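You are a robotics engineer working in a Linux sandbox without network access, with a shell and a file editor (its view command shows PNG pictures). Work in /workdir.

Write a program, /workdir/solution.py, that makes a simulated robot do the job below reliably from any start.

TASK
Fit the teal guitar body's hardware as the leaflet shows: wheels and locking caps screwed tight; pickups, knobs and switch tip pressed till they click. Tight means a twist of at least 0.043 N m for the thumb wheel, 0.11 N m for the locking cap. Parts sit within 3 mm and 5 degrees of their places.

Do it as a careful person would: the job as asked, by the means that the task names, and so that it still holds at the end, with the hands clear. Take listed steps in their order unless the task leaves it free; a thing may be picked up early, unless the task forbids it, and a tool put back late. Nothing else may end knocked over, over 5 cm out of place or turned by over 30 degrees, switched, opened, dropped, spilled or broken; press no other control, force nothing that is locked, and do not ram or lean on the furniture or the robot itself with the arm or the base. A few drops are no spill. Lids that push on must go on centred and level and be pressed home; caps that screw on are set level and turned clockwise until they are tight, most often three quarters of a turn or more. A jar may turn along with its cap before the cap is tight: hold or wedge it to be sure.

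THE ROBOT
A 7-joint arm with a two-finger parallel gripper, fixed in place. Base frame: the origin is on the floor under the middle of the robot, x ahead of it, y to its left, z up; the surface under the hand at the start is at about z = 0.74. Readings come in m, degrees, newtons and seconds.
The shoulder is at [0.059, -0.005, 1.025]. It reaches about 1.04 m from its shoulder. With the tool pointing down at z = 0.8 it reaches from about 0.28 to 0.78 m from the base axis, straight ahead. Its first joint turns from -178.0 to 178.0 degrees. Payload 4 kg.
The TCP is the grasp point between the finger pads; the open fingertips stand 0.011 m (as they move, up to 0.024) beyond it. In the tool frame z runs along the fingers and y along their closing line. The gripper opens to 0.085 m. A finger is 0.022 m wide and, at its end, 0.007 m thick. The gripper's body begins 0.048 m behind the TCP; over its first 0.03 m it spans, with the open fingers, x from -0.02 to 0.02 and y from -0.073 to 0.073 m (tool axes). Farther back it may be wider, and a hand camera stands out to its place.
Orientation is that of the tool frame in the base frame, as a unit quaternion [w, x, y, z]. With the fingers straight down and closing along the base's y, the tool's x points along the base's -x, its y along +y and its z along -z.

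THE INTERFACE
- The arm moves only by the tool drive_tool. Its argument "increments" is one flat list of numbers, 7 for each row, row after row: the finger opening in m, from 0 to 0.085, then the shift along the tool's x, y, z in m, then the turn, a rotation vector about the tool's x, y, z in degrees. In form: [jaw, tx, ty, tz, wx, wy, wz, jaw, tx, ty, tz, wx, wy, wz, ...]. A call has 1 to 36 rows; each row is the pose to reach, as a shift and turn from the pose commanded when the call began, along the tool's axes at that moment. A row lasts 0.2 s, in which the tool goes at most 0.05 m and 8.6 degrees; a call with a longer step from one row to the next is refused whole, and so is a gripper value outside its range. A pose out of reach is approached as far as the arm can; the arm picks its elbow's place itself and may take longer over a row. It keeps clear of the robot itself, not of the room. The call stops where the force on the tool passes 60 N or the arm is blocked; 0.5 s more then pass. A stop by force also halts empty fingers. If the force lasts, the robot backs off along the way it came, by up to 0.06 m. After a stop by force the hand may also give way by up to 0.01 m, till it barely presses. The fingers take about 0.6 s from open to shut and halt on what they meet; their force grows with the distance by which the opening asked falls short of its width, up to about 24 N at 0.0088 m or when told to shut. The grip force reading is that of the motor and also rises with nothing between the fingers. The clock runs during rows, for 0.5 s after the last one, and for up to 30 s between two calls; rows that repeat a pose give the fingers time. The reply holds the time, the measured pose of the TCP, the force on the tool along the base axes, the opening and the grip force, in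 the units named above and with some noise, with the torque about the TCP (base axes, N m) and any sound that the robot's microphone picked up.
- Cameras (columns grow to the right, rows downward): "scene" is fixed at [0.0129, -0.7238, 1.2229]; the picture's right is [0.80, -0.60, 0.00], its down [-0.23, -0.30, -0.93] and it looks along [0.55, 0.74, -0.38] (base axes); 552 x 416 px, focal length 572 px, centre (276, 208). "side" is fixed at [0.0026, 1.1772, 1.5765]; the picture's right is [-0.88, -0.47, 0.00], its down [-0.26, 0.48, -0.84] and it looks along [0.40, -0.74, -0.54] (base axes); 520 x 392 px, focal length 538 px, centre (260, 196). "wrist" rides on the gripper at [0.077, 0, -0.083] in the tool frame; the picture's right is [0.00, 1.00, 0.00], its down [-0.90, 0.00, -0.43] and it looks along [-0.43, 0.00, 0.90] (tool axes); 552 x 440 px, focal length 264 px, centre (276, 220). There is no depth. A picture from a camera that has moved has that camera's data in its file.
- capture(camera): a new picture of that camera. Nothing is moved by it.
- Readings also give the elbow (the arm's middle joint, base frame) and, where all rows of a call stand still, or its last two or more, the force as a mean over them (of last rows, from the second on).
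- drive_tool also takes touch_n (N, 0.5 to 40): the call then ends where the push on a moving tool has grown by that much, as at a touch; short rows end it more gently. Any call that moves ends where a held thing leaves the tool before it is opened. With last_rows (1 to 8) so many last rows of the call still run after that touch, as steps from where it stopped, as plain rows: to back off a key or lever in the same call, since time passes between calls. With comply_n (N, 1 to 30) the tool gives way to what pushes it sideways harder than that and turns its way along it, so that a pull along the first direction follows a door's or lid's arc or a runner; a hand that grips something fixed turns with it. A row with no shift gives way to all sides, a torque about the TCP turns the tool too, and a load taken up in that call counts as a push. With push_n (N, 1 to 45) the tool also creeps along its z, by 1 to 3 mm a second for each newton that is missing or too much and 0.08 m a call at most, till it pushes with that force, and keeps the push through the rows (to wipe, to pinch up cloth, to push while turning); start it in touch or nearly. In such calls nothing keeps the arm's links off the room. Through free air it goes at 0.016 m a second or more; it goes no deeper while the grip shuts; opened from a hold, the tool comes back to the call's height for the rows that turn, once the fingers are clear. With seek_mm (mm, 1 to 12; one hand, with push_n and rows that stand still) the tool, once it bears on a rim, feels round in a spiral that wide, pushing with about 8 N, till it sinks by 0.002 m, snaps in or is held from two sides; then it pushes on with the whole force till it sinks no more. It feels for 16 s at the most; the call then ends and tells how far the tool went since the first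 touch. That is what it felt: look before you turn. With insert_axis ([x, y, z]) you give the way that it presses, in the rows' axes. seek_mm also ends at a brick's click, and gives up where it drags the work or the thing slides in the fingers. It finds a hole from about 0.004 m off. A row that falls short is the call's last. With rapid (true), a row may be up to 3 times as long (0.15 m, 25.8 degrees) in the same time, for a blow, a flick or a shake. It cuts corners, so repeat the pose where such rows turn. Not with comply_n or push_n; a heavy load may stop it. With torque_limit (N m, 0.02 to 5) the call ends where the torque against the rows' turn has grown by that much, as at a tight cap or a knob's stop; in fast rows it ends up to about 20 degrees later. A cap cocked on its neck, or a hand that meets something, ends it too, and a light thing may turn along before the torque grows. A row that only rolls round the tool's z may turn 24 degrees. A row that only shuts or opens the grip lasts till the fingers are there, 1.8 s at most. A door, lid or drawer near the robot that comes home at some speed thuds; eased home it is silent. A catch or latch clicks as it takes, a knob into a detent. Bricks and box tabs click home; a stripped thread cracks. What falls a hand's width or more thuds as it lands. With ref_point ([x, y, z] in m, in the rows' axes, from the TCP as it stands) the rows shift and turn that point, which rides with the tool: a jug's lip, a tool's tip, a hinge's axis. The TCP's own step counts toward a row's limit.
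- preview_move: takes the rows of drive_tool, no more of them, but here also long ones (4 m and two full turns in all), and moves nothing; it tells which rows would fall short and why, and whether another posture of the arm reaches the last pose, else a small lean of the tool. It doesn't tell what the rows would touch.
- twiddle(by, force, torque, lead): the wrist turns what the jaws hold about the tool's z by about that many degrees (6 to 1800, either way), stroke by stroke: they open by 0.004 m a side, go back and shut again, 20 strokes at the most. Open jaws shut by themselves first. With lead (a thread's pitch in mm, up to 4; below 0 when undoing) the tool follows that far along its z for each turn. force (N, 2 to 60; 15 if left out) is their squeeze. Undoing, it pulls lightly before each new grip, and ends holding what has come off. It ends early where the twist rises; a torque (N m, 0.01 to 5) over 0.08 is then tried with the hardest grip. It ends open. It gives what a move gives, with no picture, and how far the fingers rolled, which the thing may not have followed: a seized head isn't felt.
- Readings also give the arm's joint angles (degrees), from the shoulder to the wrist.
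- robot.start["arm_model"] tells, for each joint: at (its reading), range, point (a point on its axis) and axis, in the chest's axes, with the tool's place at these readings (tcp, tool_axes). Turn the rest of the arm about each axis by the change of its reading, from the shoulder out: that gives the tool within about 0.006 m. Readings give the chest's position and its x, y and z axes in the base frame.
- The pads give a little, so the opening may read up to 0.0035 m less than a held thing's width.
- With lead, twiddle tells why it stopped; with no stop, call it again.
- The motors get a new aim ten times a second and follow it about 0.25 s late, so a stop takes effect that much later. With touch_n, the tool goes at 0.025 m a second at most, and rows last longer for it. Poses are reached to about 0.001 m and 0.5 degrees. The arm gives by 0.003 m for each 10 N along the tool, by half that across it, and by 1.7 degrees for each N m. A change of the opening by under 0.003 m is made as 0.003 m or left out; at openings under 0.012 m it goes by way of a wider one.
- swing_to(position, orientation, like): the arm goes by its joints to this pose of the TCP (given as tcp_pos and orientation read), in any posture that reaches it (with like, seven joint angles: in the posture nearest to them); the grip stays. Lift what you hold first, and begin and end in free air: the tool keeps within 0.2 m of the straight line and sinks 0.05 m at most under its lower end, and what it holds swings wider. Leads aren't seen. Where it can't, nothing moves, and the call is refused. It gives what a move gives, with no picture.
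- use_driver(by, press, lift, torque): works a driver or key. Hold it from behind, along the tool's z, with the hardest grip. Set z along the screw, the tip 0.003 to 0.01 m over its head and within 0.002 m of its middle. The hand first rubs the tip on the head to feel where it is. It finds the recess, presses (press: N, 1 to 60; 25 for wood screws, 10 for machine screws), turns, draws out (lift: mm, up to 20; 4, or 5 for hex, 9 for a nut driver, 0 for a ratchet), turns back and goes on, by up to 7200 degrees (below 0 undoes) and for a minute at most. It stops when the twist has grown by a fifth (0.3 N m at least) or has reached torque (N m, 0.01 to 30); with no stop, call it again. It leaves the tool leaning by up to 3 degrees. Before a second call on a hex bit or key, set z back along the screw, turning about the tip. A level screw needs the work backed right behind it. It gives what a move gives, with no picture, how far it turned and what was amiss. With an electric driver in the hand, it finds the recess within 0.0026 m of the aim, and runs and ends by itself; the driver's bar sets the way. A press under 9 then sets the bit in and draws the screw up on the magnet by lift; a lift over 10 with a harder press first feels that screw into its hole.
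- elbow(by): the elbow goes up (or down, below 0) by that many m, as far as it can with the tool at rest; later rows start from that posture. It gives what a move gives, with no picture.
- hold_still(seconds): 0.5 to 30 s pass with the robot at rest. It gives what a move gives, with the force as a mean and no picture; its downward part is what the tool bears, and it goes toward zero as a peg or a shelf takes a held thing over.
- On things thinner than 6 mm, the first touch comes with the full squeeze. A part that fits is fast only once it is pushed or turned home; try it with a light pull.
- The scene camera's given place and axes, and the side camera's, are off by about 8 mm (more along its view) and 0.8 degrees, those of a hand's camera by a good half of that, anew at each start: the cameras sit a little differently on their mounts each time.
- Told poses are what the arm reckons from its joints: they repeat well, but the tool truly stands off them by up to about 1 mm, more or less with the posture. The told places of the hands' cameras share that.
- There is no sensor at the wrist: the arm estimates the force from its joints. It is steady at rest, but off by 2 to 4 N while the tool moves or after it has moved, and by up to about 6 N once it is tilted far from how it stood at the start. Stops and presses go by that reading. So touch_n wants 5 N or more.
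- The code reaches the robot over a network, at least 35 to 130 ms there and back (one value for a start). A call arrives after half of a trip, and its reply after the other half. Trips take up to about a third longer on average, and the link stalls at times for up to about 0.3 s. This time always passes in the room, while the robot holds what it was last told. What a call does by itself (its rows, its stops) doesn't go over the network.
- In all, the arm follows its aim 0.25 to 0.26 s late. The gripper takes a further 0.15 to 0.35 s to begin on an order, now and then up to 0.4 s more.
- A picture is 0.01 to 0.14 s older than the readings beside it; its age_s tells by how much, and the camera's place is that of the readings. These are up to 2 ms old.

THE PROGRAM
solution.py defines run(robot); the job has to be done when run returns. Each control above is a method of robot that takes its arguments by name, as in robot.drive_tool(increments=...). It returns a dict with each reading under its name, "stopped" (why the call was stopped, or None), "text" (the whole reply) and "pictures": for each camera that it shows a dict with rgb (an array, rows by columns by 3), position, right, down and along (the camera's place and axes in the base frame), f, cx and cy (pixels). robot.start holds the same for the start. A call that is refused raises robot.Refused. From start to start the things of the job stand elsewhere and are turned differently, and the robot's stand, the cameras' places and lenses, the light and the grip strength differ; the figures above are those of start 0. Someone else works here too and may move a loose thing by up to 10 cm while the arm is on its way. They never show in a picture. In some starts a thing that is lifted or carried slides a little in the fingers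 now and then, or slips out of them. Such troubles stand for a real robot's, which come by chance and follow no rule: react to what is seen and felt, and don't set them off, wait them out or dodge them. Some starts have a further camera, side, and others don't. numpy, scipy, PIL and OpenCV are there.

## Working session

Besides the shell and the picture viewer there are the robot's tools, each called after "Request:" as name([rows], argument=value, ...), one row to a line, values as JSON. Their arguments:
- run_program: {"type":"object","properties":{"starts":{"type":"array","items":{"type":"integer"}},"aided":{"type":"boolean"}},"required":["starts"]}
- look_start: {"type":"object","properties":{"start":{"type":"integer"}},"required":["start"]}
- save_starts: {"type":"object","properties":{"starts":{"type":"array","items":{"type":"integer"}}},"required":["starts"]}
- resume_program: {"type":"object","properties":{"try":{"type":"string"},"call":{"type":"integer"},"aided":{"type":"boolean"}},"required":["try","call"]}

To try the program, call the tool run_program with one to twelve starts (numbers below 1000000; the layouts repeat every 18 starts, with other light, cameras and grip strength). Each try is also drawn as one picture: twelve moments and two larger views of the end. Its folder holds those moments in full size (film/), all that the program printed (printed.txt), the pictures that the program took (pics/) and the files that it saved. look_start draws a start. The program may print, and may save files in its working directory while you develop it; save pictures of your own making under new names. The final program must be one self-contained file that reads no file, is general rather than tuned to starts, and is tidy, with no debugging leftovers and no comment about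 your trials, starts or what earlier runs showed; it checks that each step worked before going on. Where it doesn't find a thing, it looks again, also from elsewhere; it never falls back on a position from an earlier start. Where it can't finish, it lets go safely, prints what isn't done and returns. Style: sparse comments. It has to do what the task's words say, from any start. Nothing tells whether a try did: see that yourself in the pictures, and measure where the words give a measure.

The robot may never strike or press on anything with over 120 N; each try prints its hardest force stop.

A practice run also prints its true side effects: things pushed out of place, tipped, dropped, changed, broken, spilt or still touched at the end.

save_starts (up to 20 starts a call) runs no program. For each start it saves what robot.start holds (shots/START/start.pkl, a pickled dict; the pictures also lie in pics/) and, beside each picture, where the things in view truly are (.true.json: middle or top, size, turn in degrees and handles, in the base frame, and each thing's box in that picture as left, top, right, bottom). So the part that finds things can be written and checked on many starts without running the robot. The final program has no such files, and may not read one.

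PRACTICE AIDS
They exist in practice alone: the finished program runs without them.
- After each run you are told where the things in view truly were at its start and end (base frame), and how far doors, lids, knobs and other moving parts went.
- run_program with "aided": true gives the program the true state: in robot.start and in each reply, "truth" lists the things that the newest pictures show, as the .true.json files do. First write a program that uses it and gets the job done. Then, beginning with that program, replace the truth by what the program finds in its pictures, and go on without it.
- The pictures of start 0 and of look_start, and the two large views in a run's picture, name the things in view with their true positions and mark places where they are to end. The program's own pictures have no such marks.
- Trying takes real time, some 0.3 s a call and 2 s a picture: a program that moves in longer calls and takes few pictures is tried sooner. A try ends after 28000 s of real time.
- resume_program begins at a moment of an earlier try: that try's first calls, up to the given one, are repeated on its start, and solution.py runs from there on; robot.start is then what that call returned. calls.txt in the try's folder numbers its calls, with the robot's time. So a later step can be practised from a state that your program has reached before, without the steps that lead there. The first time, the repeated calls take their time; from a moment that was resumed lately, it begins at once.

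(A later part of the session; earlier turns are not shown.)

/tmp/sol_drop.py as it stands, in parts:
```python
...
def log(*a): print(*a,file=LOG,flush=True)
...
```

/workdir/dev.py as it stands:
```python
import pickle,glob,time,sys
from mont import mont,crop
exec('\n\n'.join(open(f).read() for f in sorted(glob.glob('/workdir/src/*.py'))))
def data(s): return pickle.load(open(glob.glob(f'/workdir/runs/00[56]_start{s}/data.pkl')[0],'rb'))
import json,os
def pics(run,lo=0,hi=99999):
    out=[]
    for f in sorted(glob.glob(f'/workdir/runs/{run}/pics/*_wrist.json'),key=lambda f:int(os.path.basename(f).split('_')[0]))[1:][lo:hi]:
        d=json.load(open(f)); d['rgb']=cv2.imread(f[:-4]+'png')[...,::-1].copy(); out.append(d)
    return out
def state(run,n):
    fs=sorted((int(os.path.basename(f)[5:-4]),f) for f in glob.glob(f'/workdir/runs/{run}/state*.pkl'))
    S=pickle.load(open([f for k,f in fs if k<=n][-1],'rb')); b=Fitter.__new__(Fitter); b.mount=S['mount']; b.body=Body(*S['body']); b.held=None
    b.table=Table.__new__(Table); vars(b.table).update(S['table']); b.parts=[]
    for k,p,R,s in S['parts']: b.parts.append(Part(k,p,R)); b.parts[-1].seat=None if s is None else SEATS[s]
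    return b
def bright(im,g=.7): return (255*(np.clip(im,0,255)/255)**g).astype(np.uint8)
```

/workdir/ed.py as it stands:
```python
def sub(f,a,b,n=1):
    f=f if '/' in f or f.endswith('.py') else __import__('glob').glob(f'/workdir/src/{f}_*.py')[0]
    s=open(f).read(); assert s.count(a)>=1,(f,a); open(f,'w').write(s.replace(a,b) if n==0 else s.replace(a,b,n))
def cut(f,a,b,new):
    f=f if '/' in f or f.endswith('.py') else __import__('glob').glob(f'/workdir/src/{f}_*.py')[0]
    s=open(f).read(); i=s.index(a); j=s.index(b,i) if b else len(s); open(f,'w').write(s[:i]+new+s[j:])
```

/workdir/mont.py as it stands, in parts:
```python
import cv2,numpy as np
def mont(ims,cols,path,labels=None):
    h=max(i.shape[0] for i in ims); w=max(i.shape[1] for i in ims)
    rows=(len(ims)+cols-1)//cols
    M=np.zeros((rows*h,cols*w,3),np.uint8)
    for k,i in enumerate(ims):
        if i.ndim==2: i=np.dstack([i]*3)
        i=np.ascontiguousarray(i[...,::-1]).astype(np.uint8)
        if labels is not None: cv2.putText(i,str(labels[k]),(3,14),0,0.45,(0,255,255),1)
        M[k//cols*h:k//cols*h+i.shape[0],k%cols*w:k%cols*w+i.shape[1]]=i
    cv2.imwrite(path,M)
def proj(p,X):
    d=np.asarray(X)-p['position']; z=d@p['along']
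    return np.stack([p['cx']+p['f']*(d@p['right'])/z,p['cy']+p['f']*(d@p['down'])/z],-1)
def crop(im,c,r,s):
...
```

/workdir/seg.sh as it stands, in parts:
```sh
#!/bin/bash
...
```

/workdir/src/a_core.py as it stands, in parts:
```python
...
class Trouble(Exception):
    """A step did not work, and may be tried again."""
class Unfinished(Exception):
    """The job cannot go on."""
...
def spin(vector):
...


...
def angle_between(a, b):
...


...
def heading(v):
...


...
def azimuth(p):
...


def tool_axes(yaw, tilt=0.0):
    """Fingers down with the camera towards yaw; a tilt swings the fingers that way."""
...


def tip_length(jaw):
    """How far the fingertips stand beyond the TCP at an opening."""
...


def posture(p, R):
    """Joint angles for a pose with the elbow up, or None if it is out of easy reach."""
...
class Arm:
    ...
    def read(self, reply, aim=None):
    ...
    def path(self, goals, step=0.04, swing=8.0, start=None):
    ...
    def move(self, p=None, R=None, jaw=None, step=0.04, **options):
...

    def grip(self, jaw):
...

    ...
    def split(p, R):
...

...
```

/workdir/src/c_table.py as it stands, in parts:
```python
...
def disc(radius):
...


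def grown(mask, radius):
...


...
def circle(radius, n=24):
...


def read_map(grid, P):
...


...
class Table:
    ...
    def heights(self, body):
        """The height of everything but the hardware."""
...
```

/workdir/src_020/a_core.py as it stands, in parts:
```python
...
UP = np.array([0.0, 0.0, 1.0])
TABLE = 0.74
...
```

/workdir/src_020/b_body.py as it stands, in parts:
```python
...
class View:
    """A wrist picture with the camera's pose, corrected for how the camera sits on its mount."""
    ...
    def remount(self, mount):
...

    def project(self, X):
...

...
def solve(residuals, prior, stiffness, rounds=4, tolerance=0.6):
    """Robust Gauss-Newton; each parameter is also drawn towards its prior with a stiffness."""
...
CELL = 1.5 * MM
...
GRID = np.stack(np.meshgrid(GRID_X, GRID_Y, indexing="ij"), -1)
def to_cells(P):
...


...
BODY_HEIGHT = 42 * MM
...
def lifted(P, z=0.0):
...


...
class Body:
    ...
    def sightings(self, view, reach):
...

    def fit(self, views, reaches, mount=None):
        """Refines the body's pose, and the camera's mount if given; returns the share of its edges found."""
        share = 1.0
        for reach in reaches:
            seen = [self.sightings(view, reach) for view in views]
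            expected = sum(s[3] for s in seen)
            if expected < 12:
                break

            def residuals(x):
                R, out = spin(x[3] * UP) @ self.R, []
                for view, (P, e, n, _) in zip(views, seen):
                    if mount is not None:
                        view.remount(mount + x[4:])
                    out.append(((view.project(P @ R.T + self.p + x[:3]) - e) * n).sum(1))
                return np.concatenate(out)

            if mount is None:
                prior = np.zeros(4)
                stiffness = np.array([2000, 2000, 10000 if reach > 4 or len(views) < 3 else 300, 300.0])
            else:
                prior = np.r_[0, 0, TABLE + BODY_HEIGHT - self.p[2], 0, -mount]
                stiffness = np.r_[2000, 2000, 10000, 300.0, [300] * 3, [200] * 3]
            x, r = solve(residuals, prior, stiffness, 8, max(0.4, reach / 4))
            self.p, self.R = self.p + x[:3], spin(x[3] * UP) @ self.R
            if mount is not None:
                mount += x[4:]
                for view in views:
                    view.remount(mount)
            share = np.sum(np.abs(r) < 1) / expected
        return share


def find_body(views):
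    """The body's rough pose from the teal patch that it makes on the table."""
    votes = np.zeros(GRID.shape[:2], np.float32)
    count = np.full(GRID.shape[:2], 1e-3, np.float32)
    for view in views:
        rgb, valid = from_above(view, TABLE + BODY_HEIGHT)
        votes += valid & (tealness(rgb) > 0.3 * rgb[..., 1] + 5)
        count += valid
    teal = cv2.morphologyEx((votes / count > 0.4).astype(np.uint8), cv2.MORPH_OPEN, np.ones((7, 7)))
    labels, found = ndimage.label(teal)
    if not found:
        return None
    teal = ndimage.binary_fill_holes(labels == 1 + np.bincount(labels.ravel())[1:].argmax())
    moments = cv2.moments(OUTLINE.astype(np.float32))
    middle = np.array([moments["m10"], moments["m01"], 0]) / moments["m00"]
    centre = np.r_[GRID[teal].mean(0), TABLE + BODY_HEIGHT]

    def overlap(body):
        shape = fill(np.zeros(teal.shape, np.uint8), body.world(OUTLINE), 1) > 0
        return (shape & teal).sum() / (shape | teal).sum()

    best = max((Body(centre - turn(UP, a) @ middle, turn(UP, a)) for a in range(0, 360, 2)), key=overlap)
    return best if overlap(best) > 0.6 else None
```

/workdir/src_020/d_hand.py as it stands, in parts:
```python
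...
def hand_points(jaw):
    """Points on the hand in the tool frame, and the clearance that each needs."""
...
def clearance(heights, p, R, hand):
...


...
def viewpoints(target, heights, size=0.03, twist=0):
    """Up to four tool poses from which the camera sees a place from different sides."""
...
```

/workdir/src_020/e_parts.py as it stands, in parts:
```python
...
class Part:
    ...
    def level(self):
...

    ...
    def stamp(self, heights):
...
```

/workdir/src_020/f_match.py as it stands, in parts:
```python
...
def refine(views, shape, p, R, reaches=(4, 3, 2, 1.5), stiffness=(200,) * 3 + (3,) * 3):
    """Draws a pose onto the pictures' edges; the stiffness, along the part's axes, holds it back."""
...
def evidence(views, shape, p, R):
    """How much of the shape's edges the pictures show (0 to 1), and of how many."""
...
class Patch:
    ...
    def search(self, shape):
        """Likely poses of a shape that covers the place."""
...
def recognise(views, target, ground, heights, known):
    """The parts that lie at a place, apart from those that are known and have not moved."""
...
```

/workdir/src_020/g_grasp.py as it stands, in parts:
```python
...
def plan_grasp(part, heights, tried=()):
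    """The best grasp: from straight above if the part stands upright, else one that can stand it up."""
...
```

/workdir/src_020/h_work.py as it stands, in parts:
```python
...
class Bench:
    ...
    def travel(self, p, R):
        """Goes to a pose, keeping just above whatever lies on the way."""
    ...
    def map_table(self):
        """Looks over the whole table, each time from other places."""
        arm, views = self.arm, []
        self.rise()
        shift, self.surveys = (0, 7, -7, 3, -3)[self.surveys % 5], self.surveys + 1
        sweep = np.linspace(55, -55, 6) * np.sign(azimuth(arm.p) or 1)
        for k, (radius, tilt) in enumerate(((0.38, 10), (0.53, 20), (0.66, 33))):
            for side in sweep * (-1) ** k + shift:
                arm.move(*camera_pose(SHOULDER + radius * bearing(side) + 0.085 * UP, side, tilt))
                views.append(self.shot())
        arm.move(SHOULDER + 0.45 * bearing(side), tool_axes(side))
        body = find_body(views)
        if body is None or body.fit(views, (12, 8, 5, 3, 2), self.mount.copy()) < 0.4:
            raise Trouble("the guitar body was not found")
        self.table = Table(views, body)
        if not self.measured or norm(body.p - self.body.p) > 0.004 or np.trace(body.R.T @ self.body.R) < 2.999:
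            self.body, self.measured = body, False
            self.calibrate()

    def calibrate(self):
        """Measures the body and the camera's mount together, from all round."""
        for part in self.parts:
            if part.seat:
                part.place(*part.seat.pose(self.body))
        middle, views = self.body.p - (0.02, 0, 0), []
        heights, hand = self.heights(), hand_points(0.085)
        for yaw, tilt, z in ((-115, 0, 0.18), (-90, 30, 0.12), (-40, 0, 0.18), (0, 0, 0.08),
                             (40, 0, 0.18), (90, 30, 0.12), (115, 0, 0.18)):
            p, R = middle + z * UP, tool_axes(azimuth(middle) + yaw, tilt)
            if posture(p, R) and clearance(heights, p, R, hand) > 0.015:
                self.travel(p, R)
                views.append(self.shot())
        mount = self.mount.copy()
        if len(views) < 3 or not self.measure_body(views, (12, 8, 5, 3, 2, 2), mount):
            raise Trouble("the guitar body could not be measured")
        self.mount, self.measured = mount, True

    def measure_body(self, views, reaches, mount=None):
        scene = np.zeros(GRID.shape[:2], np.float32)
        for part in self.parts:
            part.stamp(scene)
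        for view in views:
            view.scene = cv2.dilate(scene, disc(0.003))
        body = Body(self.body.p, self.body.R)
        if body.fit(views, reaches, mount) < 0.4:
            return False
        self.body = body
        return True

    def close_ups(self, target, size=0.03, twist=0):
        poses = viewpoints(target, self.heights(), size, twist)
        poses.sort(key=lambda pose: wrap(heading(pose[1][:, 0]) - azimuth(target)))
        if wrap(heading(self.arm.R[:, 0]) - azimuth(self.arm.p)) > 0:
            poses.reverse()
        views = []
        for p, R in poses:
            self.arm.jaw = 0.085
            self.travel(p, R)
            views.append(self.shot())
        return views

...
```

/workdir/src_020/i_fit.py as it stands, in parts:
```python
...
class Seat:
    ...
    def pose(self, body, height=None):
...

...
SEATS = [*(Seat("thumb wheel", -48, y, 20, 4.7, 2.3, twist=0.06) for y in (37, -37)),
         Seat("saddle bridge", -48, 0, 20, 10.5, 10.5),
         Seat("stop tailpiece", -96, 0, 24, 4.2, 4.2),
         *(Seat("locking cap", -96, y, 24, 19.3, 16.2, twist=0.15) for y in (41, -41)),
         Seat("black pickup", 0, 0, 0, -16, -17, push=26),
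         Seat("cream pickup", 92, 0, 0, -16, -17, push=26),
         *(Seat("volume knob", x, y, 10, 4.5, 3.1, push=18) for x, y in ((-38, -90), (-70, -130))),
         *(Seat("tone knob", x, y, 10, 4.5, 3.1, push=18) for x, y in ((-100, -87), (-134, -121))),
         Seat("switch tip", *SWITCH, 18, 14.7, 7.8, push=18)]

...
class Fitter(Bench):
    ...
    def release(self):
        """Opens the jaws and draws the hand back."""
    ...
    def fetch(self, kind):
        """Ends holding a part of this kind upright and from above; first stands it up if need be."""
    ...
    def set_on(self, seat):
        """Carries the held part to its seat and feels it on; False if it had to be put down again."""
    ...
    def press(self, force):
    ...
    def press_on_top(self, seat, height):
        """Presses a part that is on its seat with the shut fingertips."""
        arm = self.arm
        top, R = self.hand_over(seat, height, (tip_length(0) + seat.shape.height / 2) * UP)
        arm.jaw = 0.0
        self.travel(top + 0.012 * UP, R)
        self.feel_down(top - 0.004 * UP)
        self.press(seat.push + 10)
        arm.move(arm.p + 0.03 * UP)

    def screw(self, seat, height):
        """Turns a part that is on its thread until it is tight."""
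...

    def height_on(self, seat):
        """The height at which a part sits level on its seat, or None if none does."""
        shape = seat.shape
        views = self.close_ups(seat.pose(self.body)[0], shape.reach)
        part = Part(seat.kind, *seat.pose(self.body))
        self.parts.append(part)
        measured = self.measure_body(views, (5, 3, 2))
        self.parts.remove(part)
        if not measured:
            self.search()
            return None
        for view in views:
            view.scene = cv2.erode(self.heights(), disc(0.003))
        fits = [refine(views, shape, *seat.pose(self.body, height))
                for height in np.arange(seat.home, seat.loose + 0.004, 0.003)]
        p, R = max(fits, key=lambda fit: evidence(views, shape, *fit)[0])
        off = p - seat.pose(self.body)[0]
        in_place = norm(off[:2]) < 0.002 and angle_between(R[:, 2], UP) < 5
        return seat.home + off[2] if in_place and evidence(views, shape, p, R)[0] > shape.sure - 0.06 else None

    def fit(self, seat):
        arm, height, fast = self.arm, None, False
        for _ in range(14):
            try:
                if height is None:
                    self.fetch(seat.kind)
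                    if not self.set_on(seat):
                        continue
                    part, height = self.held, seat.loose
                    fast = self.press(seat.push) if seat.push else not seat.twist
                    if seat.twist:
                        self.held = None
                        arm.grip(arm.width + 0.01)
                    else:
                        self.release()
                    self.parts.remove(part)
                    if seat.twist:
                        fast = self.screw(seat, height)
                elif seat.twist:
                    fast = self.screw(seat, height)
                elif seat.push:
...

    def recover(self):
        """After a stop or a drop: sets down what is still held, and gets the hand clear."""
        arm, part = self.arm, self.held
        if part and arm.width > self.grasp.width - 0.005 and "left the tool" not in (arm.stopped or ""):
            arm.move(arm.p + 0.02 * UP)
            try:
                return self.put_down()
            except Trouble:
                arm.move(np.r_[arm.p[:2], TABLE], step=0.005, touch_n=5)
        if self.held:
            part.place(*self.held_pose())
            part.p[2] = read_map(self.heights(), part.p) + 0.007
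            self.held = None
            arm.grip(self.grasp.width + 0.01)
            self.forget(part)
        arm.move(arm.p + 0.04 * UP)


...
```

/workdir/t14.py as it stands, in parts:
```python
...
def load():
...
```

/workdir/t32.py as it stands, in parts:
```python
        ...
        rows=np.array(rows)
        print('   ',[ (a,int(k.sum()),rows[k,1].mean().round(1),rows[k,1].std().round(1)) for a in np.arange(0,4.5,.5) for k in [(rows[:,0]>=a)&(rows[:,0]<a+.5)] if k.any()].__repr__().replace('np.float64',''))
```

```bash
cd /workdir; export OMP_NUM_THREADS=1 OPENBLAS_NUM_THREADS=1
python3 - <<'E'
from ed import *
cut('b','    def fit(self, views, reaches, mount=None):','def find_body','''    def fit(self, views, reaches, mount=None):
        """Refines the body's pose, and the camera's mount if given."""
        for reach in reaches:
            seen = [self.sightings(view, reach) for view in views]

            def residuals(x):
                R, out = spin(x[3] * UP) @ self.R, []
                for view, (P, e, n, _) in zip(views, seen):
                    if mount is not None:
                        view.remount(mount + x[4:])
                    out.append(((view.project(P @ R.T + self.p + x[:3]) - e) * n).sum(1))
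                return np.concatenate(out)

            if mount is None:
                prior = np.zeros(4)
                stiffness = np.array([2000, 2000, 10000 if reach > 4 or len(views) < 3 else 300, 300.0])
            else:
                prior = np.r_[0, 0, TABLE + BODY_HEIGHT - self.p[2], 0, -mount]
                stiffness = np.r_[2000, 2000, 10000, 300.0, [300] * 3, [200] * 3]
            x, _ = solve(residuals, prior, stiffness, 8, max(0.4, reach / 4))
            self.p, self.R = self.p + x[:3], spin(x[3] * UP) @ self.R
            if mount is not None:
                mount += x[4:]
                for view in views:
                    view.remount(mount)

    def align(self, views):
        """Turns each view to take out the arm's own error; returns the share of the body's edges found."""
        found = expected = 0
        for view, reach in product(views, (4, 2)):
            P, e, n, count = self.sightings(view, reach)
            P, axes = P @ self.R.T + self.p, view.axes

            def residuals(x):
                view.axes = axes @ spin(x)
                return ((view.project(P) - e) * n).sum(1)

            x, r = solve(residuals, np.zeros(3), np.full(3, 300.0), 8, reach / 4)
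            view.axes = axes @ spin(x)
            found, expected = found + np.sum(np.abs(r) < 1), expected + count
        return found / expected if expected > 24 else 1.0


''')
E
cat > t48.py <<'E'
from dev import *
import re
old={}; exec('\n\n'.join(open(f).read() for f in sorted(glob.glob('/workdir/src_020/*.py'))),old)
def best(views,seat,body):
    shape=seat.shape
    fits=[refine(views,shape,*seat.pose(body,h)) for h in np.arange(seat.home,seat.loose+0.004,0.003)]
    p,R=max(fits,key=lambda f:evidence(views,shape,*f)[0]); off=(p-seat.pose(body)[0])*1e3
    return round(evidence(views,shape,p,R)[0],2),round(norm(off[:2]),1),round(off[2],1),round(angle_between(R[:,2],UP),1)
out=[]
for run in sys.argv[2:]:
    L=open(f'runs/{run}/log.txt').read()
    fs=sorted(glob.glob(f'runs/{run}/pics/*_wrist.json'),key=lambda f:int(os.path.basename(f).split('_')[0]))
    for c,lo,name,x,y,res in re.findall(r'c(\d+) p(\d+) height_on \[(.*?) (-?\d+),(-?\d+)\] -> (\S+)',L)[:16]:
        try: F=state(run,int(c))
        except Exception: continue
        i=[k for k,s in enumerate(SEATS) if (s.x,s.y)==(int(x),int(y))][0]; seat=SEATS[i]
        F.parts=[p for p in F.parts if p.seat or p.kind!=seat.kind]
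        n=len(viewpoints(seat.pose(F.body)[0],F.heights(),seat.shape.reach))
        vs=[View(q,F.mount) for q in pics(run,int(lo),int(lo)+n)]
        scene=np.zeros(GRID.shape[:2],np.float32)
        for p in F.parts+[Part(seat.kind,*seat.pose(F.body))]: p.stamp(scene)
        for v in vs: v.scene=cv2.dilate(scene,disc(.003))
        B=Body(F.body.p,F.body.R); B.fit(vs,(5,3,2)); F.body=B
        sc=cv2.erode(F.heights(),disc(.003))
        for v in vs: v.scene=sc
        a=best(vs,seat,B)
        for v in vs: v.scene=cv2.dilate(scene,disc(.003))
        sh=B.align(vs)
        for v in vs: v.scene=sc
        b=best(vs,seat,B); e=None
        if i<12 and i not in(5,7,11):
            Part(seat.kind,*seat.pose(B)).stamp(sc); e=best(vs,SEATS[i+1],B)
        out.append((run,c,i,res,sh,a,b,e)); print(out[-1],flush=True)
pickle.dump(out,open(sys.argv[1],'wb'))
E
(python3 t48.py ho1.pkl 020_start208 $(ls runs | grep 018_) > o1.txt &  python3 t48.py ho2.pkl $(ls runs | grep 019_) 020_start201 020_start203 020_start205 > o2.txt; wait); head -17 o1.txt | sed 's/np.float64//g'
```

```text
('020_start208', '564', 0, 'None', (0.8032159264931087), ((0.54), (0.6), (-0.6), 2.3), ((0.72), (0.7), (0.9), 0.6), ((0.25), (1.1), (6.8), 14.6))
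('020_start208', '636', 0, '0.0098', (0.8095599393019727), ((0.53), (0.5), (7.2), 2.2), ((0.64), (0.4), (8.5), 1.5), ((0.23), (1.4), (6.0), 16.9))
('020_start208', '657', 0, '0.0093', (0.8101361573373677), ((0.56), (1.2), (7.0), 1.2), ((0.67), (0.1), (8.8), 1.9), ((0.25), (2.6), (4.6), 25.7))
('020_start208', '679', 0, '0.0092', (0.8209969788519638), ((0.55), (1.1), (6.8), 1.3), ((0.66), (0.2), (8.6), 1.5), ((0.29), (1.0), (6.4), 14.1))
('020_start208', '700', 0, '0.0093', (0.8364875094625284), ((0.53), (0.6), (6.9), 0.7), ((0.64), (0.3), (7.9), 1.0), ((0.26), (2.6), (4.8), 25.5))
('020_start208', '721', 0, '0.0095', (0.8238420652999241), ((0.52), (1.1), (7.2), 1.3), ((0.65), (0.1), (8.7), 1.5), ((0.27), (0.9), (6.6), 13.0))
('020_start208', '743', 0, '0.0098', (0.8531415594246783), ((0.56), (0.9), (7.4), 1.4), ((0.68), (0.1), (8.5), 1.6), ((0.26), (1.3), (6.5), 16.0))
('020_start208', '765', 0, '0.0100', (0.7917933130699089), ((0.56), (1.3), (6.8), 1.4), ((0.73), (0.5), (7.9), 0.7), ((0.23), (2.3), (7.0), 9.3))
('020_start208', '786', 0, '0.0098', (0.8297074268567142), ((0.53), (0.8), (7.5), 1.3), ((0.63), (0.6), (8.4), 0.9), ((0.24), (1.2), (6.1), 16.0))
('020_start208', '807', 0, '0.0099', (0.843562874251497), ((0.54), (0.5), (7.4), 0.9), ((0.63), (0.2), (8.5), 0.9), ((0.23), (2.8), (1.5), 7.6))
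('020_start208', '828', 0, '0.0092', (0.8425435276305829), ((0.57), (1.3), (6.9), 1.8), ((0.67), (0.3), (8.7), 2.0), ((0.25), (2.2), (5.1), 23.4))
('020_start208', '850', 0, '0.0091', (0.824773413897281), ((0.54), (1.1), (6.6), 1.2), ((0.65), (0.4), (8.3), 0.7), ((0.24), (1.7), (6.4), 16.0))
('020_start208', '5845', 1, '0.0020', (0.9264173703256936), ((0.54), (0.9), (-0.3), 1.1), ((0.91), (0.1), (-0.2), 1.2), ((0.15), (0.2), (-0.8), 3.1))
('020_start208', '5865', 1, '0.0019', (0.9295942720763724), ((0.53), (0.9), (-0.3), 1.4), ((0.93), (0.1), (-0.2), 1.1), ((0.17), (0.7), (-0.5), 6.6))
('020_start208', '6093', 3, '0.0046', (0.7935578330893118), ((0.52), (0.4), (0.5), 3.1), ((0.61), (0.5), (1.0), 0.6), ((0.21), (0.7), (1.6), 5.4))
('020_start208', '6132', 4, '0.0154', (0.8067415730337079), ((0.57), (0.4), (-0.8), 5.2), ((0.72), (0.4), (0.1), 1.4), ((0.16), (0.6), (2.2), 4.9))
('018_start139', '286', 0, '0.0024', (0.8905003625815808), ((0.84), (0.3), (0.1), 0.8), ((0.91), (0.2), (0.4), 0.4), ((0.2), (2.7), (4.5), 20.9))
```

```bash
cd /workdir; cat > t49.py <<'E'
import pickle,numpy as np
O=pickle.load(open('ho1.pkl','rb'))+pickle.load(open('ho2.pkl','rb'))
print(len(O),'share',np.percentile([o[4] for o in O],[0,1,5,50]).round(2))
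for i in range(13):
    S=[o for o in O if o[2]==i and o[3]!='None' and not o[0].endswith('208')]
    a=np.array([o[5] for o in S]); b=np.array([o[6] for o in S]); e=np.array([o[7] for o in S if o[7]])
    f=lambda a:f"ev {np.percentile(a[:,0],[0,10,50]).round(2)} xy<{a[:,1].max()} z {a[:,2].min()}..{a[:,2].max()} T<{a[:,3].max()}"
    print(i,len(S),f(a),'|',f(b),'| next empty',np.sort(e[:,0])[-3:] if len(e) else '')
for o in O:
    if o[3]=='None' or o[4]<.6 or abs(o[6][2])>1.2 and not o[0].endswith('208'): print(str(o).replace('np.float64',''))
E
python3 t49.py
```

```text
337 share [0.79 0.8  0.85 0.93]
0 27 ev [0.55 0.72 0.85] xy<0.6 z -0.2..0.7 T<1.5 | ev [0.8  0.86 0.91] xy<0.4 z 0.0..0.7 T<1.1 | next empty [0.24 0.27 0.27]
1 25 ev [0.65 0.73 0.85] xy<0.9 z 0.0..0.8 T<1.8 | ev [0.84 0.86 0.91] xy<0.3 z 0.1..0.8 T<1.6 | next empty [0.19 0.19 0.22]
2 24 ev [0.63 0.69 0.8 ] xy<1.1 z -0.0..1.4 T<1.4 | ev [0.75 0.79 0.84] xy<1.1 z -0.0..1.0 T<0.6 | next empty [0.17 0.17 0.18]
3 25 ev [0.59 0.63 0.69] xy<0.8 z -0.3..1.0 T<4.8 | ev [0.64 0.65 0.7 ] xy<0.8 z -0.5..0.9 T<2.5 | next empty [0.24 0.24 0.28]
4 25 ev [0.59 0.7  0.81] xy<0.6 z -0.5..0.5 T<2.0 | ev [0.76 0.78 0.84] xy<0.4 z -0.2..0.6 T<2.4 | next empty [0.31 0.33 0.33]
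5 24 ev [0.61 0.66 0.8 ] xy<0.5 z -0.3..0.3 T<1.2 | ev [0.74 0.79 0.84] xy<0.4 z -0.3..0.4 T<0.8 | next empty 
6 24 ev [0.56 0.6  0.69] xy<0.7 z 0.0..1.2 T<1.7 | ev [0.63 0.67 0.72] xy<0.7 z -0.1..1.1 T<1.6 | next empty [0.21 0.21 0.24]
7 24 ev [0.54 0.57 0.66] xy<0.4 z -0.2..0.8 T<1.0 | ev [0.57 0.66 0.72] xy<0.4 z 0.0..0.6 T<0.9 | next empty 
8 25 ev [0.61 0.67 0.75] xy<0.9 z -1.0..0.3 T<2.1 | ev [0.65 0.68 0.76] xy<0.7 z -0.7..0.4 T<1.8 | next empty [0.2  0.21 0.21]
9 25 ev [0.6  0.69 0.77] xy<0.7 z -1.0..0.2 T<1.5 | ev [0.64 0.7  0.78] xy<0.8 z -0.7..0.2 T<1.2 | next empty [0.13 0.14 0.17]
10 25 ev [0.63 0.68 0.8 ] xy<0.7 z -1.2..-0.2 T<1.3 | ev [0.74 0.79 0.83] xy<0.4 z -0.8..-0.1 T<0.5 | next empty [0.18 0.18 0.2 ]
11 25 ev [0.62 0.68 0.8 ] xy<0.8 z -1.2..0.2 T<0.9 | ev [0.7  0.78 0.83] xy<0.6 z -0.9..0.2 T<0.9 | next empty 
12 23 ev [0.56 0.59 0.69] xy<0.4 z 0.2..1.3 T<2.4 | ev [0.57 0.63 0.72] xy<0.3 z 0.6..1.3 T<1.9 | next empty 
('020_start208', '564', 0, 'None', (0.8032159264931087), ((0.54), (0.6), (-0.6), 2.3), ((0.72), (0.7), (0.9), 0.6), ((0.25), (1.1), (6.8), 14.6))
('019_start900007', '887', 12, '0.0090', (0.976491862567812), ((0.56), (0.1), (1.2), 0.5), ((0.6), (0.2), (1.3), 1.2), None)
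```

```bash
cd /workdir; for r in 204 205 207 210; do echo == $r; grep -n -B6 'cannot be gripped' runs/020_start$r/log.txt | grep -E 'look_at|TRUTH|FAILED|DROP' | sed -E 's/^[0-9]+[-:] +//' | cut -c1-220; done
```

```text
== 204
DROP saddle bridge [0.476 0.03  0.84 ] 25 27
TRUTH saddle bridge [0.479, 0.063, 0.789] yaw 88.0 tilt 90 body [-81.0, 2.0, 7.0]
c582 p170 look_at [0.4763, 0.0304, 0.789] -> (<saddle bridge [0.4783, 0.0625, 0.7892] T92 s0.71>) 
102:FAILED the saddle bridge cannot be gripped
DROP stop tailpiece [0.481 0.192 0.817] 6 17
TRUTH stop tailpiece [0.486, 0.21, 0.746] yaw -90.0 tilt 0 body [-228.0, 1.0, -36.0]
c731 p210 look_at [0.4805, 0.1917, 0.747] -> (<stop tailpiece [0.4856, 0.2099, 0.7461] T0 s0.71>) 
150:FAILED the stop tailpiece cannot be gripped
== 205
TRUTH purple mini plug [0.594, -0.592, 0.754] yaw -90.0 tilt 90 body [648.0, 75.0, -28.0]
c545 p160 look_at [0.4995, 0.133, 0.787] 0.0000 -> () 
c569 p168 look_at [0.534, 0.127, 0.787] 0.0000 -> (<stop tailpiece [0.5101, 0.1248, 0.7882] T179 s0.58>) 
106:FAILED the stop tailpiece cannot be gripped
== 207
DROP saddle bridge [ 0.585 -0.125  0.84 ] 20 22
TRUTH saddle bridge [0.581, -0.092, 0.789] yaw -87.0 tilt 90 body [-81.0, -3.0, 7.0]
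c469 p137 look_at [0.5849, -0.125, 0.7887] -> (<saddle bridge [0.5821, -0.092, 0.789] T92 s0.71>) 
121:FAILED the saddle bridge cannot be gripped
== 210
DROP saddle bridge [0.644 0.08  0.84 ] 19 21
TRUTH saddle bridge [0.643, 0.106, 0.789] yaw 96.0 tilt 90 body [-75.0, -0.0, 7.0]
c518 p153 look_at [0.6436, 0.0796, 0.7887] -> (<saddle bridge [0.6416, 0.1055, 0.789] T94 s0.74>) 
93:FAILED the saddle bridge cannot be gripped
TRUTH locking cap [0.674, -0.194, 0.747] yaw 102.0 tilt 0 body [225.0, 31.0, -35.0]
c718 p205 look_at [0.6767, -0.1699, 0.789] -> () 
c787 p227 look_at [0.6735, -0.1955, 0.751] 0.0000 -> (<locking cap [0.6728, -0.1947, 0.7471] T0 s0.73>) 
157:FAILED the locking cap cannot be gripped
```

```bash
cd /workdir; export OMP_NUM_THREADS=1 OPENBLAS_NUM_THREADS=1
python3 - <<'E'
from ed import *
# body checks
sub('h','''        if body is None or body.fit(views, (12, 8, 5, 3, 2), self.mount.copy()) < 0.4:
            raise Trouble("the guitar body was not found")
''','''        if body:
            body.fit(views, (12, 8, 5, 3, 2), self.mount.copy())
        if not body or body.align(views) < 0.4:
            raise Trouble("the guitar body was not found")
''')
sub('h','''        if body.fit(views, reaches, mount) < 0.4:
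            return False
''','''        body.fit(views, reaches, mount)
        if body.align(views) < 0.5:
            return False
''')
cut('i','    def height_on(self, seat):','    def recover(self)','''    def height_on(self, seat):
        """The height at which a part sits level on its seat, or None if none does."""
        shape = seat.shape
        for twist in (0, 45):
            views = self.close_ups(seat.pose(self.body)[0], shape.reach, twist)
            if not self.measure_body(views, (5, 3, 2), hidden=[Part(seat.kind, *seat.pose(self.body))]):
                self.search()
                continue
            for view in views:
                view.scene = cv2.erode(self.heights(), disc(0.003))
            fits = [refine(views, shape, *seat.pose(self.body, height))
                    for height in np.arange(seat.home, seat.loose + 0.004, 0.003)]
            p, R = max(fits, key=lambda fit: evidence(views, shape, *fit)[0])
            off = p - seat.pose(self.body)[0]
            if norm(off[:2]) < 0.002 and angle_between(R[:, 2], UP) < 5 and evidence(views, shape, p, R)[0] > 0.48:
                return seat.home + off[2]
        return None

    def install(self, seat):
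        """Brings a part to its seat and fastens it; returns whether it was felt to be fast."""
        arm = self.arm
        for _ in range(8):
            self.fetch(seat.kind)
            if self.set_on(seat):
                break
        else:
            raise Unfinished(f"the {seat.kind} would not go on")
        part, clicked = self.held, self.press(seat.push) if seat.push else True
        if seat.twist:
            self.held = None
            arm.grip(arm.width + 0.01)
        else:
            self.release()
        self.parts.remove(part)
        return self.screw(seat, seat.loose) if seat.twist else clicked

    def fit(self, seat):
        """Works on a seat until its part has been felt to be fast and is seen to be home."""
        height, unsure = None, False
        for _ in range(14):
            try:
                if unsure:
                    fast = not (seat.twist or seat.push)
                elif height is None:
                    fast = self.install(seat)
                else:
                    fast = self.screw(seat, height) if seat.twist else self.press_on_top(seat, height)
                height, unsure = self.height_on(seat), False
            except (Trouble, self.robot.Refused):
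                # What is let fall near its seat may land on it.
                height, unsure = None, unsure or norm((self.arm.p - seat.pose(self.body)[0])[:2]) < 0.06
                self.recover()
                continue
            home = height is not None and abs(height - seat.home) < 0.0018
            if home and fast:
                self.parts.append(Part(seat.kind, *seat.pose(self.body)))
                self.parts[-1].seat, self.last = seat, None
                return
            if height is None or not (seat.twist or seat.push):
                height, self.last = None, seat.pose(self.body)[0] if self.last is None else self.last
        raise Unfinished(f"the {seat.kind} would not go home")

''')
sub('i','''        self.press(seat.push + 10)
        arm.move(arm.p + 0.03 * UP)
''','''        self.press(seat.push + 10)
        arm.move(arm.p + 0.03 * UP)
        return True
''')
sub('h','''    def measure_body(self, views, reaches, mount=None):
        scene = np.zeros(GRID.shape[:2], np.float32)
        for part in self.parts:
''','''    def measure_body(self, views, reaches, mount=None, hidden=()):
        scene = np.zeros(GRID.shape[:2], np.float32)
        for part in (*self.parts, *hidden):
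''')
sub('i','18, 14.7, 7.8, push=18','18, 14.7, 8.5, push=18')
sub('i','10, 4.5, 3.1, push=18','10, 4.5, 2.8, push=18',0)
E
sed -n 565,585p runs/020_start204/calls.txt | cut -c1-150; ./seg.sh 020_start204 520 22; ./seg.sh 020_start207 990 70
```

```text
565 988.8 s drive_tool
566 989.6 s drive_tool
567 989.6 s capture
568 993.4 s drive_tool
569 994.2 s drive_tool
570 994.2 s capture
571 1000.8 s drive_tool
572 1001.5 s drive_tool
573 1001.6 s capture
574 1002.4 s drive_tool
575 1003.9 s drive_tool
576 1005.5 s drive_tool
577 1006.2 s drive_tool
578 1006.3 s capture
579 1011.5 s drive_tool
580 1013.0 s drive_tool
581 1014.2 s drive_tool
582 1015.0 s drive_tool
583 1018.4 s drive_tool
584 1019.2 s drive_tool
585 1019.2 s capture
c524 p157 look_at [0.384,0.2515,0.751] -> (<thumb wheel [0.3834,0.2498,0.7533] T0 s0.90>) 
c536 p161 pick <thumb wheel [0.3834,0.2498,0.7533] T0 s0.90> G(True tilt0 yaw45 jaw0.035 off[0,0,21.5]) -> True w0.0203
c542 p162 set_on [thumb wheel -48,-37]
c542 p162 lih  -> (V 0.0000 0.9007) 
c545 p163 lih  -> (V 0.0001 0.9456) 
c548 p164 fd -> 0.0034 tool xy [ 0.1 -0.3] h 5.1 F[0.1,0.4,0.1]
c550 p164 screw [thumb wheel -48,-37] 0.0047
! twiddle  [0.4391,0.0331,0.8103] 0.0312 [0.4,0.1,0.2] ['rolled: 940.0']
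! twiddle  [0.439,0.0329,0.8103] 0.0308 [0.4,1,0.6] ['rolled: 120.0','TIGHT']
! twiddle  [0.4391,0.0331,0.8104] 0.0316 [-1,-0.4,-1.2] ['rolled: 2.0','TIGHT']
TRUTH thumb wheel [0.439,0.033,0.788] T 0 body [-49,-37,6]
c558 p164 height_on [thumb wheel -48,-37] -> 0.0027 (0.8473 [0,-0.2,0.4] 0.9013)
c570 p168 fit [saddle bridge -48,0]
c570 p168 pick <saddle bridge [0.5678,0.394,0.7464] T0 s0.85> G(True tilt0 yaw13 jaw0.026 off[0,0,19.9]) -> True w0.014
c576 p169 set_on [saddle bridge -48,0]
c576 p169 lih  -> (V 0.0001 0.7569) 
DROP saddle bridge [0.476 0.03  0.84 ] 25 27
TRUTH saddle bridge [0.479,0.063,0.789] T 90 body [-81,2,7]
c582 p170 look_at [0.4763,0.0304,0.789] -> (<saddle bridge [0.4783,0.0625,0.7892] T92 s0.71>) 
fetch RAISED Unfinished the saddle bridge cannot be gripped 
fit RAISED Unfinished the saddle bridge cannot be gripped 
FAILED the saddle bridge cannot be gripped
c1010 p288 look_at [0.516,0.043,0.751] -> () 
  (6 empty)
c1082 p312 MAP '[0.5871,-0.1729,0.7822]',[-0.3,-3.3,-5.6,0.1,4,3.5])
c1139 p330 look_at [0.588,-0.068,0.787] -> (<stop tailpiece [0.5828,-0.0775,0.8008] T10 s0.76>) 
c1163 p338 pick <stop tailpiece [0.5828,-0.0775,0.8008] T10 s0.76> G(False tilt10 yaw3 jaw0.032 off[0,-0,21.4]) -> True w0.018
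c1169 p339 put_down 
c1170 p339 fd -> 0.0051 
c1173 p339 look_at [0.5912,0.136,0.7551] -> (<stop tailpiece [0.5912,0.1357,0.7552] T0 s0.81>) 
c1185 p343 pick <stop tailpiece [0.5912,0.1357,0.7552] T0 s0.81> G(True tilt0 yaw0 jaw0.032 off[0,0,20.7]) -> True w0.018
c1191 p344 set_on [stop tailpiece -96,0]
c1191 p344 lih  -> (V -0.0006 0.6080) 
c1194 p345 lih  -> (V -0.0001 0.5013) 
c1197 p346 fd -> 0.0131 tool xy [ 0.3 -0.1] h 14.3 F[-0.7,-0.3,1.6]
c1200 p346 height_on [stop tailpiece -96,0] -> None (0.4109 [0.1,-0.7,5.9] 1.7212)
c1214 p350 look_at [0.5831,-0.0771,0.7922] -> (<stop tailpiece [0.5831,-0.0776,0.8009] T10 s0.75>) 
c1238 p358 pick <stop tailpiece [0.5831,-0.0776,0.8009] T10 s0.75> G(False tilt10 yaw3 jaw0.032 off[-0,0,21.4]) -> True w0.018
c1244 p359 put_down 
c1245 p359 fd -> 0.0053 
c1248 p359 look_at [0.5915,0.1363,0.7553] -> (<stop tailpiece [0.5914,0.1359,0.7551] T0 s0.80>) 
c1260 p363 pick <stop tailpiece [0.5914,0.1359,0.7551] T0 s0.80> G(True tilt0 yaw-0 jaw0.032 off[0,0,20.7]) -> True w0.018
c1266 p364 set_on [stop tailpiece -96,0]
c1266 p364 lih  -> (V -0.0003 0.6193) 
c1269 p365 lih  -> (V -0.0000 0.5304) 
c1272 p366 fd -> 0.0133 tool xy [ 0.1 -0.5] h 14.5 F[1.3,0,1.6]
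c1275 p366 height_on [stop tailpiece -96,0] -> None (0.4261 [-0.1,-0.7,6] 2.9645)
c1289 p370 look_at [0.5831,-0.0771,0.7921] -> (<stop tailpiece [0.5831,-0.0775,0.8009] T10 s0.73>) 
c1313 p378 pick <stop tailpiece [0.5831,-0.0775,0.8009] T10 s0.73> G(False tilt10 yaw2 jaw0.032 off[-0,-0,21.4]) -> True w0.018
c1319 p379 put_down 
c1320 p379 fd -> 0.0053 
c1323 p379 look_at [0.5917,0.1357,0.7552] -> (<stop tailpiece [0.5918,0.1353,0.755] T0 s0.79>) 
c1335 p383 pick <stop tailpiece [0.5918,0.1353,0.755] T0 s0.79> G(True tilt0 yaw-0 jaw0.032 off[0,0,20.7]) -> True w0.018
c1341 p384 set_on [stop tailpiece -96,0]
c1341 p384 lih  -> (V -0.0002 0.5442) 
c1344 p385 lih  -> (V 0.0001 0.4951) 
c1347 p386 fd -> 0.0127 tool xy [-0.3  0.1] h 13.9 F[1.1,0.8,0.1]
c1350 p386 height_on [stop tailpiece -96,0] -> None (0.4164 [-0.1,-0.7,5.6] 3.3780)
c1364 p390 look_at [0.583,-0.0772,0.7921] -> (<stop tailpiece [0.5831,-0.0776,0.801] T10 s0.75>) 
c1388 p398 pick <stop tailpiece [0.5831,-0.0776,0.801] T10 s0.75> G(False tilt10 yaw3 jaw0.032 off[-0,0,21.4]) -> True w0.018
c1394 p399 put_down 
c1395 p399 fd -> 0.0054 
c1398 p399 look_at [0.5915,0.1357,0.7553] -> (<stop tailpiece [0.5915,0.1355,0.755] T0 s0.80>) 
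c1410 p403 pick <stop tailpiece [0.5915,0.1355,0.755] T0 s0.80> G(True tilt0 yaw-0 jaw0.032 off[0,0,20.7]) -> True w0.018
c1416 p404 set_on [stop tailpiece -96,0]
c1416 p404 lih  -> (V -0.0004 0.5507) 
c1419 p405 lih  -> (V -0.0000 0.5411) 
c1422 p406 fd -> 0.0127 tool xy [-0.4  0.2] h 13.9 F[1.1,1.5,-0.8]
c1425 p406 height_on [stop tailpiece -96,0] -> None (0.4113 [-0.1,-0.9,5.7] 1.5632)
c1439 p410 look_at [0.583,-0.0773,0.7921] -> (<stop tailpiece [0.583,-0.0775,0.8009] T170 s0.74>) 
c1463 p418 pick <stop tailpiece [0.583,-0.0775,0.8009] T170 s0.74> G(False tilt22 yaw-1 jaw0.032 off[3.9,0,20.8]) -> True w0.018
c1469 p419 put_down 
c1470 p419 fd -> 0.0053 
c1473 p419 look_at [0.5912,0.1361,0.7552] -> (<stop tailpiece [0.591,0.1358,0.7551] T0 s0.80>) 
c1485 p423 pick <stop tailpiece [0.591,0.1358,0.7551] T0 s0.80> G(True tilt0 yaw0 jaw0.032 off[0,0,20.7]) -> True w0.018
c1491 p424 set_on [stop tailpiece -96,0]
c1491 p424 lih  -> (V -0.0004 0.6608) 
c1494 p425 lih  -> (V -0.0003 0.5398) 
c1497 p426 fd -> 0.0130 tool xy [0.3 0.2] h 14.2 F[-0.7,0.7,0.9]
c1500 p426 height_on [stop tailpiece -96,0] -> None (0.4065 [-0,-0.7,5.8] 2.4753)
c1514 p430 look_at [0.5832,-0.0773,0.792] -> () 
c1526 p434 search _ [0.5832,-0.0773,0.792]
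c1526 p434 MAP '[0.5872,-0.1732,0.7819]',[-0.3,-3.3,-5.6,0.1,4,3.5])
c1583 p452 look_at [0.585,-0.071,0.787] -> (<stop tailpiece [0.5831,-0.0776,0.8009] T10 s0.75>) 
c1607 p460 pick <stop tailpiece [0.5831,-0.0776,0.8009] T10 s0.75> G(False tilt10 yaw3 jaw0.032 off[0,0,21.4]) -> True w0.018
c1613 p461 put_down 
c1614 p461 fd -> 0.0056 
c1617 p461 look_at [0.5909,0.1366,0.7556] -> (<stop tailpiece [0.5914,0.1359,0.755] T0 s0.80>) 
c1629 p465 pick <stop tailpiece [0.5914,0.1359,0.755] T0 s0.80> G(True tilt0 yaw-0 jaw0.032 off[0,0,20.7]) -> True w0.018
c1635 p466 set_on [stop tailpiece -96,0]
c1635 p466 lih  -> (V -0.0006 0.6564) 
c1638 p467 lih  -> (V -0.0007 0.5558) 
```

```bash
cd /workdir; export OMP_NUM_THREADS=1 OPENBLAS_NUM_THREADS=1
python3 - <<'E'
from ed import *
sub('i','''        arm.jaw = 0.0
        self.travel(top + 0.012 * UP, R)''','''        arm.jaw, arm.clicked = 0.0, False
        self.travel(top + 0.012 * UP, R)''')
sub('h','''        mount = self.mount.copy()
        if len(views) < 3 or not self.measure_body(views, (12, 8, 5, 3, 2, 2), mount):
            raise Trouble("the guitar body could not be measured")
        self.mount, self.measured = mount, True
''','''        mount = self.mount.copy()
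        if len(views) < 3 or not self.measure_body(views, (12, 8, 5, 3, 2, 2), None if mount.any() else mount):
            raise Trouble("the guitar body could not be measured")
        self.mount, self.measured = mount, True
''')
sub('h','''"""Measures the body and the camera's mount together, from all round."""''','''"""Measures the body from all round, the first time together with the camera's mount."""''')
s=open('src/g_grasp.py').read()
s+='''

def plan_drag(part, heights, border, tried=()):
    """A tool pose with the shut fingertips on a hemmed-in part, and a shift that slides it to where there is room."""
    P = part.shape.P @ part.R.T + part.p
    bottom, top = P[:, 2].min(), P[norm((P - part.p)[:, :2], axis=1) < 0.016, 2].max()
    walls = cv2.erode(np.where(border, 1, heights), disc(0.0015))
    crowd = cv2.GaussianBlur(np.clip(walls - bottom - 0.002, 0, 0.025), (0, 0), 0.012 / CELL)

    def snags(shift):
        return np.sum(read_map(walls, P + shift) > P[:, 2] + 0.002)

    options = []
    for way in lifted(circle(1, 36)):
        for length in np.arange(0.003, 0.1, 0.003):
            shift = length * way
            if snags(shift) > snags(0 * shift) or read_map(heights, part.p + 1.3 * shift) < bottom - 0.005:
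                break
            cost = read_map(crowd, P + shift).mean() / 0.01 + length / 0.2 + sum(way @ old > 0.8 for old in tried)
            options += [(cost, len(options), shift)] * int(length > 0.011)
    hand, heights = hand_points(0), cv2.dilate(heights, disc(0.0015))
    for _, _, shift in sorted(options):
        for tilt, yaw in product((0, 20, 35), sorted(range(-105, 106, 15), key=abs)):
            R = tool_axes(azimuth(part.p) + yaw, tilt)
            p = np.r_[part.p[:2], top] - R @ (-0.011 * np.sign(tilt), 0, tip_length(0))
            if (posture(p + 0.04 * UP, R) and posture(p + shift, R)
                    and all(clearance(heights, p + t * shift, R, hand) > 0 for t in np.linspace(0, 1, 12))):
                return p, R, shift
    return None
'''
open('src/g_grasp.py','w').write(s)
E
cat > t50.py <<'E'
from dev import *
cases=[('020_start204',582,170,'saddle bridge',(.4763,.0304,.789)),('020_start204',731,210,'stop tailpiece',(.4805,.1917,.747)),('020_start205',569,168,'stop tailpiece',(.5101,.1248,.787)),
('020_start207',469,137,'saddle bridge',(.5849,-.125,.7887)),('020_start210',518,153,'saddle bridge',(.6436,.0796,.7887)),('020_start210',787,227,'locking cap',(.6735,-.1955,.751))]
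if not os.path.exists('c50.pkl'):
    out=[]
    for run,c,p,kind,t in cases:
        F=state(run,c); vs=[View(q,F.mount) for q in pics(run,p,p+4)]
        found=[q for q in recognise(vs,np.array(t),F.table.heights(F.body),F.heights(),F.parts) if q.kind==kind]
        out.append((found[0].p,found[0].R))
    pickle.dump(out,open('c50.pkl','wb'))
ims=[]
for (run,c,p,kind,t),(q,R) in zip(cases,pickle.load(open('c50.pkl','rb'))):
    F=state(run,c); part=Part(kind,q,R); H=F.heights(); t0=time.time()
    if part.upright: part.level()
    g=plan_grasp(part,H); t1=time.time(); d=plan_drag(part,H,grown(~F.table.top,.03))
    print(run,kind,q.round(3),round(part.tilt),bool(g),round(t1-t0,1),round(time.time()-t1,1),d and (d[0].round(3),round(heading(d[1][:,0])),round(angle_between(d[1][:,2],-UP)),(d[2]@F.body.R*1e3).round()))
    im=H.copy(); part.stamp(im)
    if d:
        part.p=part.p+d[2]; g=plan_grasp(part,H); print('   then',g and (g.straight,g.jaw,round(angle_between(g.R[:,2],-UP)))); 
    im=cv2.applyColorMap(np.clip((im-.735)/.075*255,0,255).astype(np.uint8),cv2.COLORMAP_TURBO); i,j=to_cells(q).astype(int)
    if d: cv2.line(im,(j,i),tuple(int(v) for v in to_cells(part.p)[::-1]),(255,255,255))
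    ims.append(cv2.resize(im[i-70:i+70,j-70:j+70],None,fx=2.4,fy=2.4,interpolation=cv2.INTER_NEAREST))
cv2.imwrite('v/a.png',np.vstack([np.hstack(ims[:3]),np.hstack(ims[3:])]))
E
python3 t50.py
```

```text
020_start204 saddle bridge [0.478 0.063 0.789] 91 False 1.1 0.1 (array([0.478, 0.063, 0.82 ]), 9, 0, array([ 7., 10.,  0.]))
   then (False, np.float64(0.017), 1)
020_start204 stop tailpiece [0.486 0.21  0.746] 0 False 0.2 0.1 (array([0.486, 0.21 , 0.775]), -4, 0, array([-1., 12.,  0.]))
   then None
020_start205 stop tailpiece [0.51  0.125 0.788] 176 False 1.3 0.1 (array([0.51 , 0.125, 0.818]), 90, 0, array([-8., -9.,  0.]))
   then (False, np.float64(0.06), 20)
020_start207 saddle bridge [ 0.582 -0.092  0.789] 93 False 1.3 0.1 (array([ 0.582, -0.092,  0.82 ]), -10, 0, array([  7., -10.,   0.]))
   then (False, np.float64(0.017), 3)
020_start210 saddle bridge [0.642 0.105 0.789] 92 False 1.3 0.1 (array([0.642, 0.105, 0.82 ]), 10, 0, array([  2., -12.,   0.]))
   then (False, np.float64(0.023), 2)
020_start210 locking cap [ 0.673 -0.195  0.747] 0 False 0.5 0.1 (array([ 0.673, -0.195,  0.778]), -18, 0, array([ -2., -12.,   0.]))
   then (False, np.float64(0.026), 10)
```

View /workdir/v/a.png

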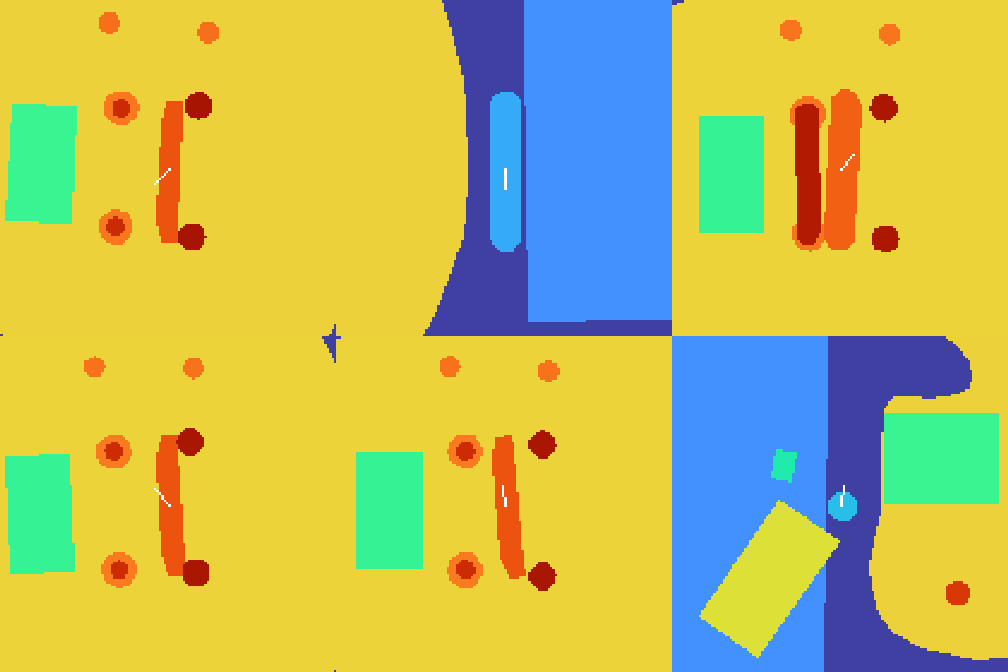

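```bash
cd /workdir; export OMP_NUM_THREADS=1 OPENBLAS_NUM_THREADS=1
python3 - <<'E'
from ed import *
cut('g','    options = []\n    for way in lifted','        for tilt, yaw in product((0, 20, 35)','''    options, shifts = [], []
    for way in lifted(circle(1, 72)):
        for length in np.arange(0.003, 0.13, 0.003):
            shift = length * way
            if snags(shift) > snags(0 * shift) or read_map(heights, part.p + shift + 0.015 * way) < bottom - 0.005:
                break
            options.append((read_map(crowd, P + shift).mean() + 0.015 * length, len(options), shift))
    for _, _, shift in sorted(options):
        if len(shifts) < 10 and all(norm(shift - other) > 0.014 for other in (0, *shifts)):
            shifts.append(shift)
    hand, heights = hand_points(0), cv2.dilate(heights, disc(0.0015))
    for shift in sorted(shifts, key=lambda s: plan_grasp(Part(part.kind, part.p + s, part.R), heights) is None):
''')
sub('g','def plan_drag(part, heights, border, tried=()):','def plan_drag(part, heights, border):')
E
python3 t50.py
```

```text
020_start204 saddle bridge [0.478 0.063 0.789] 91 False 1.1 0.8 (array([0.478, 0.063, 0.82 ]), 9, 0, array([ 7., 23.,  0.]))
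   then (False, np.float64(0.023), 1)
020_start204 stop tailpiece [0.486 0.21  0.746] 0 False 0.3 1.9 (array([0.486, 0.21 , 0.775]), -4, 0, array([  4., 108.,   0.]))
   then (True, np.float64(0.024), 0)
020_start205 stop tailpiece [0.51  0.125 0.788] 176 False 1.3 4.3 (array([0.51 , 0.125, 0.818]), 90, 0, array([  1., 105.,   0.]))
   then (False, np.float64(0.032), 20)
020_start207 saddle bridge [ 0.582 -0.092  0.789] 93 False 1.3 0.7 (array([ 0.582, -0.092,  0.82 ]), -10, 0, array([  9., -22.,   0.]))
   then (False, np.float64(0.023), 3)
020_start210 saddle bridge [0.642 0.105 0.789] 92 False 1.3 0.7 (array([0.642, 0.105, 0.82 ]), 10, 0, array([ -0., -21.,   0.]))
   then (False, np.float64(0.023), 2)
020_start210 locking cap [ 0.673 -0.195  0.747] 0 False 0.6 1.4 (array([ 0.673, -0.195,  0.778]), -78, 0, array([-16., -95.,   0.]))
   then (True, np.float64(0.032), 0)
```

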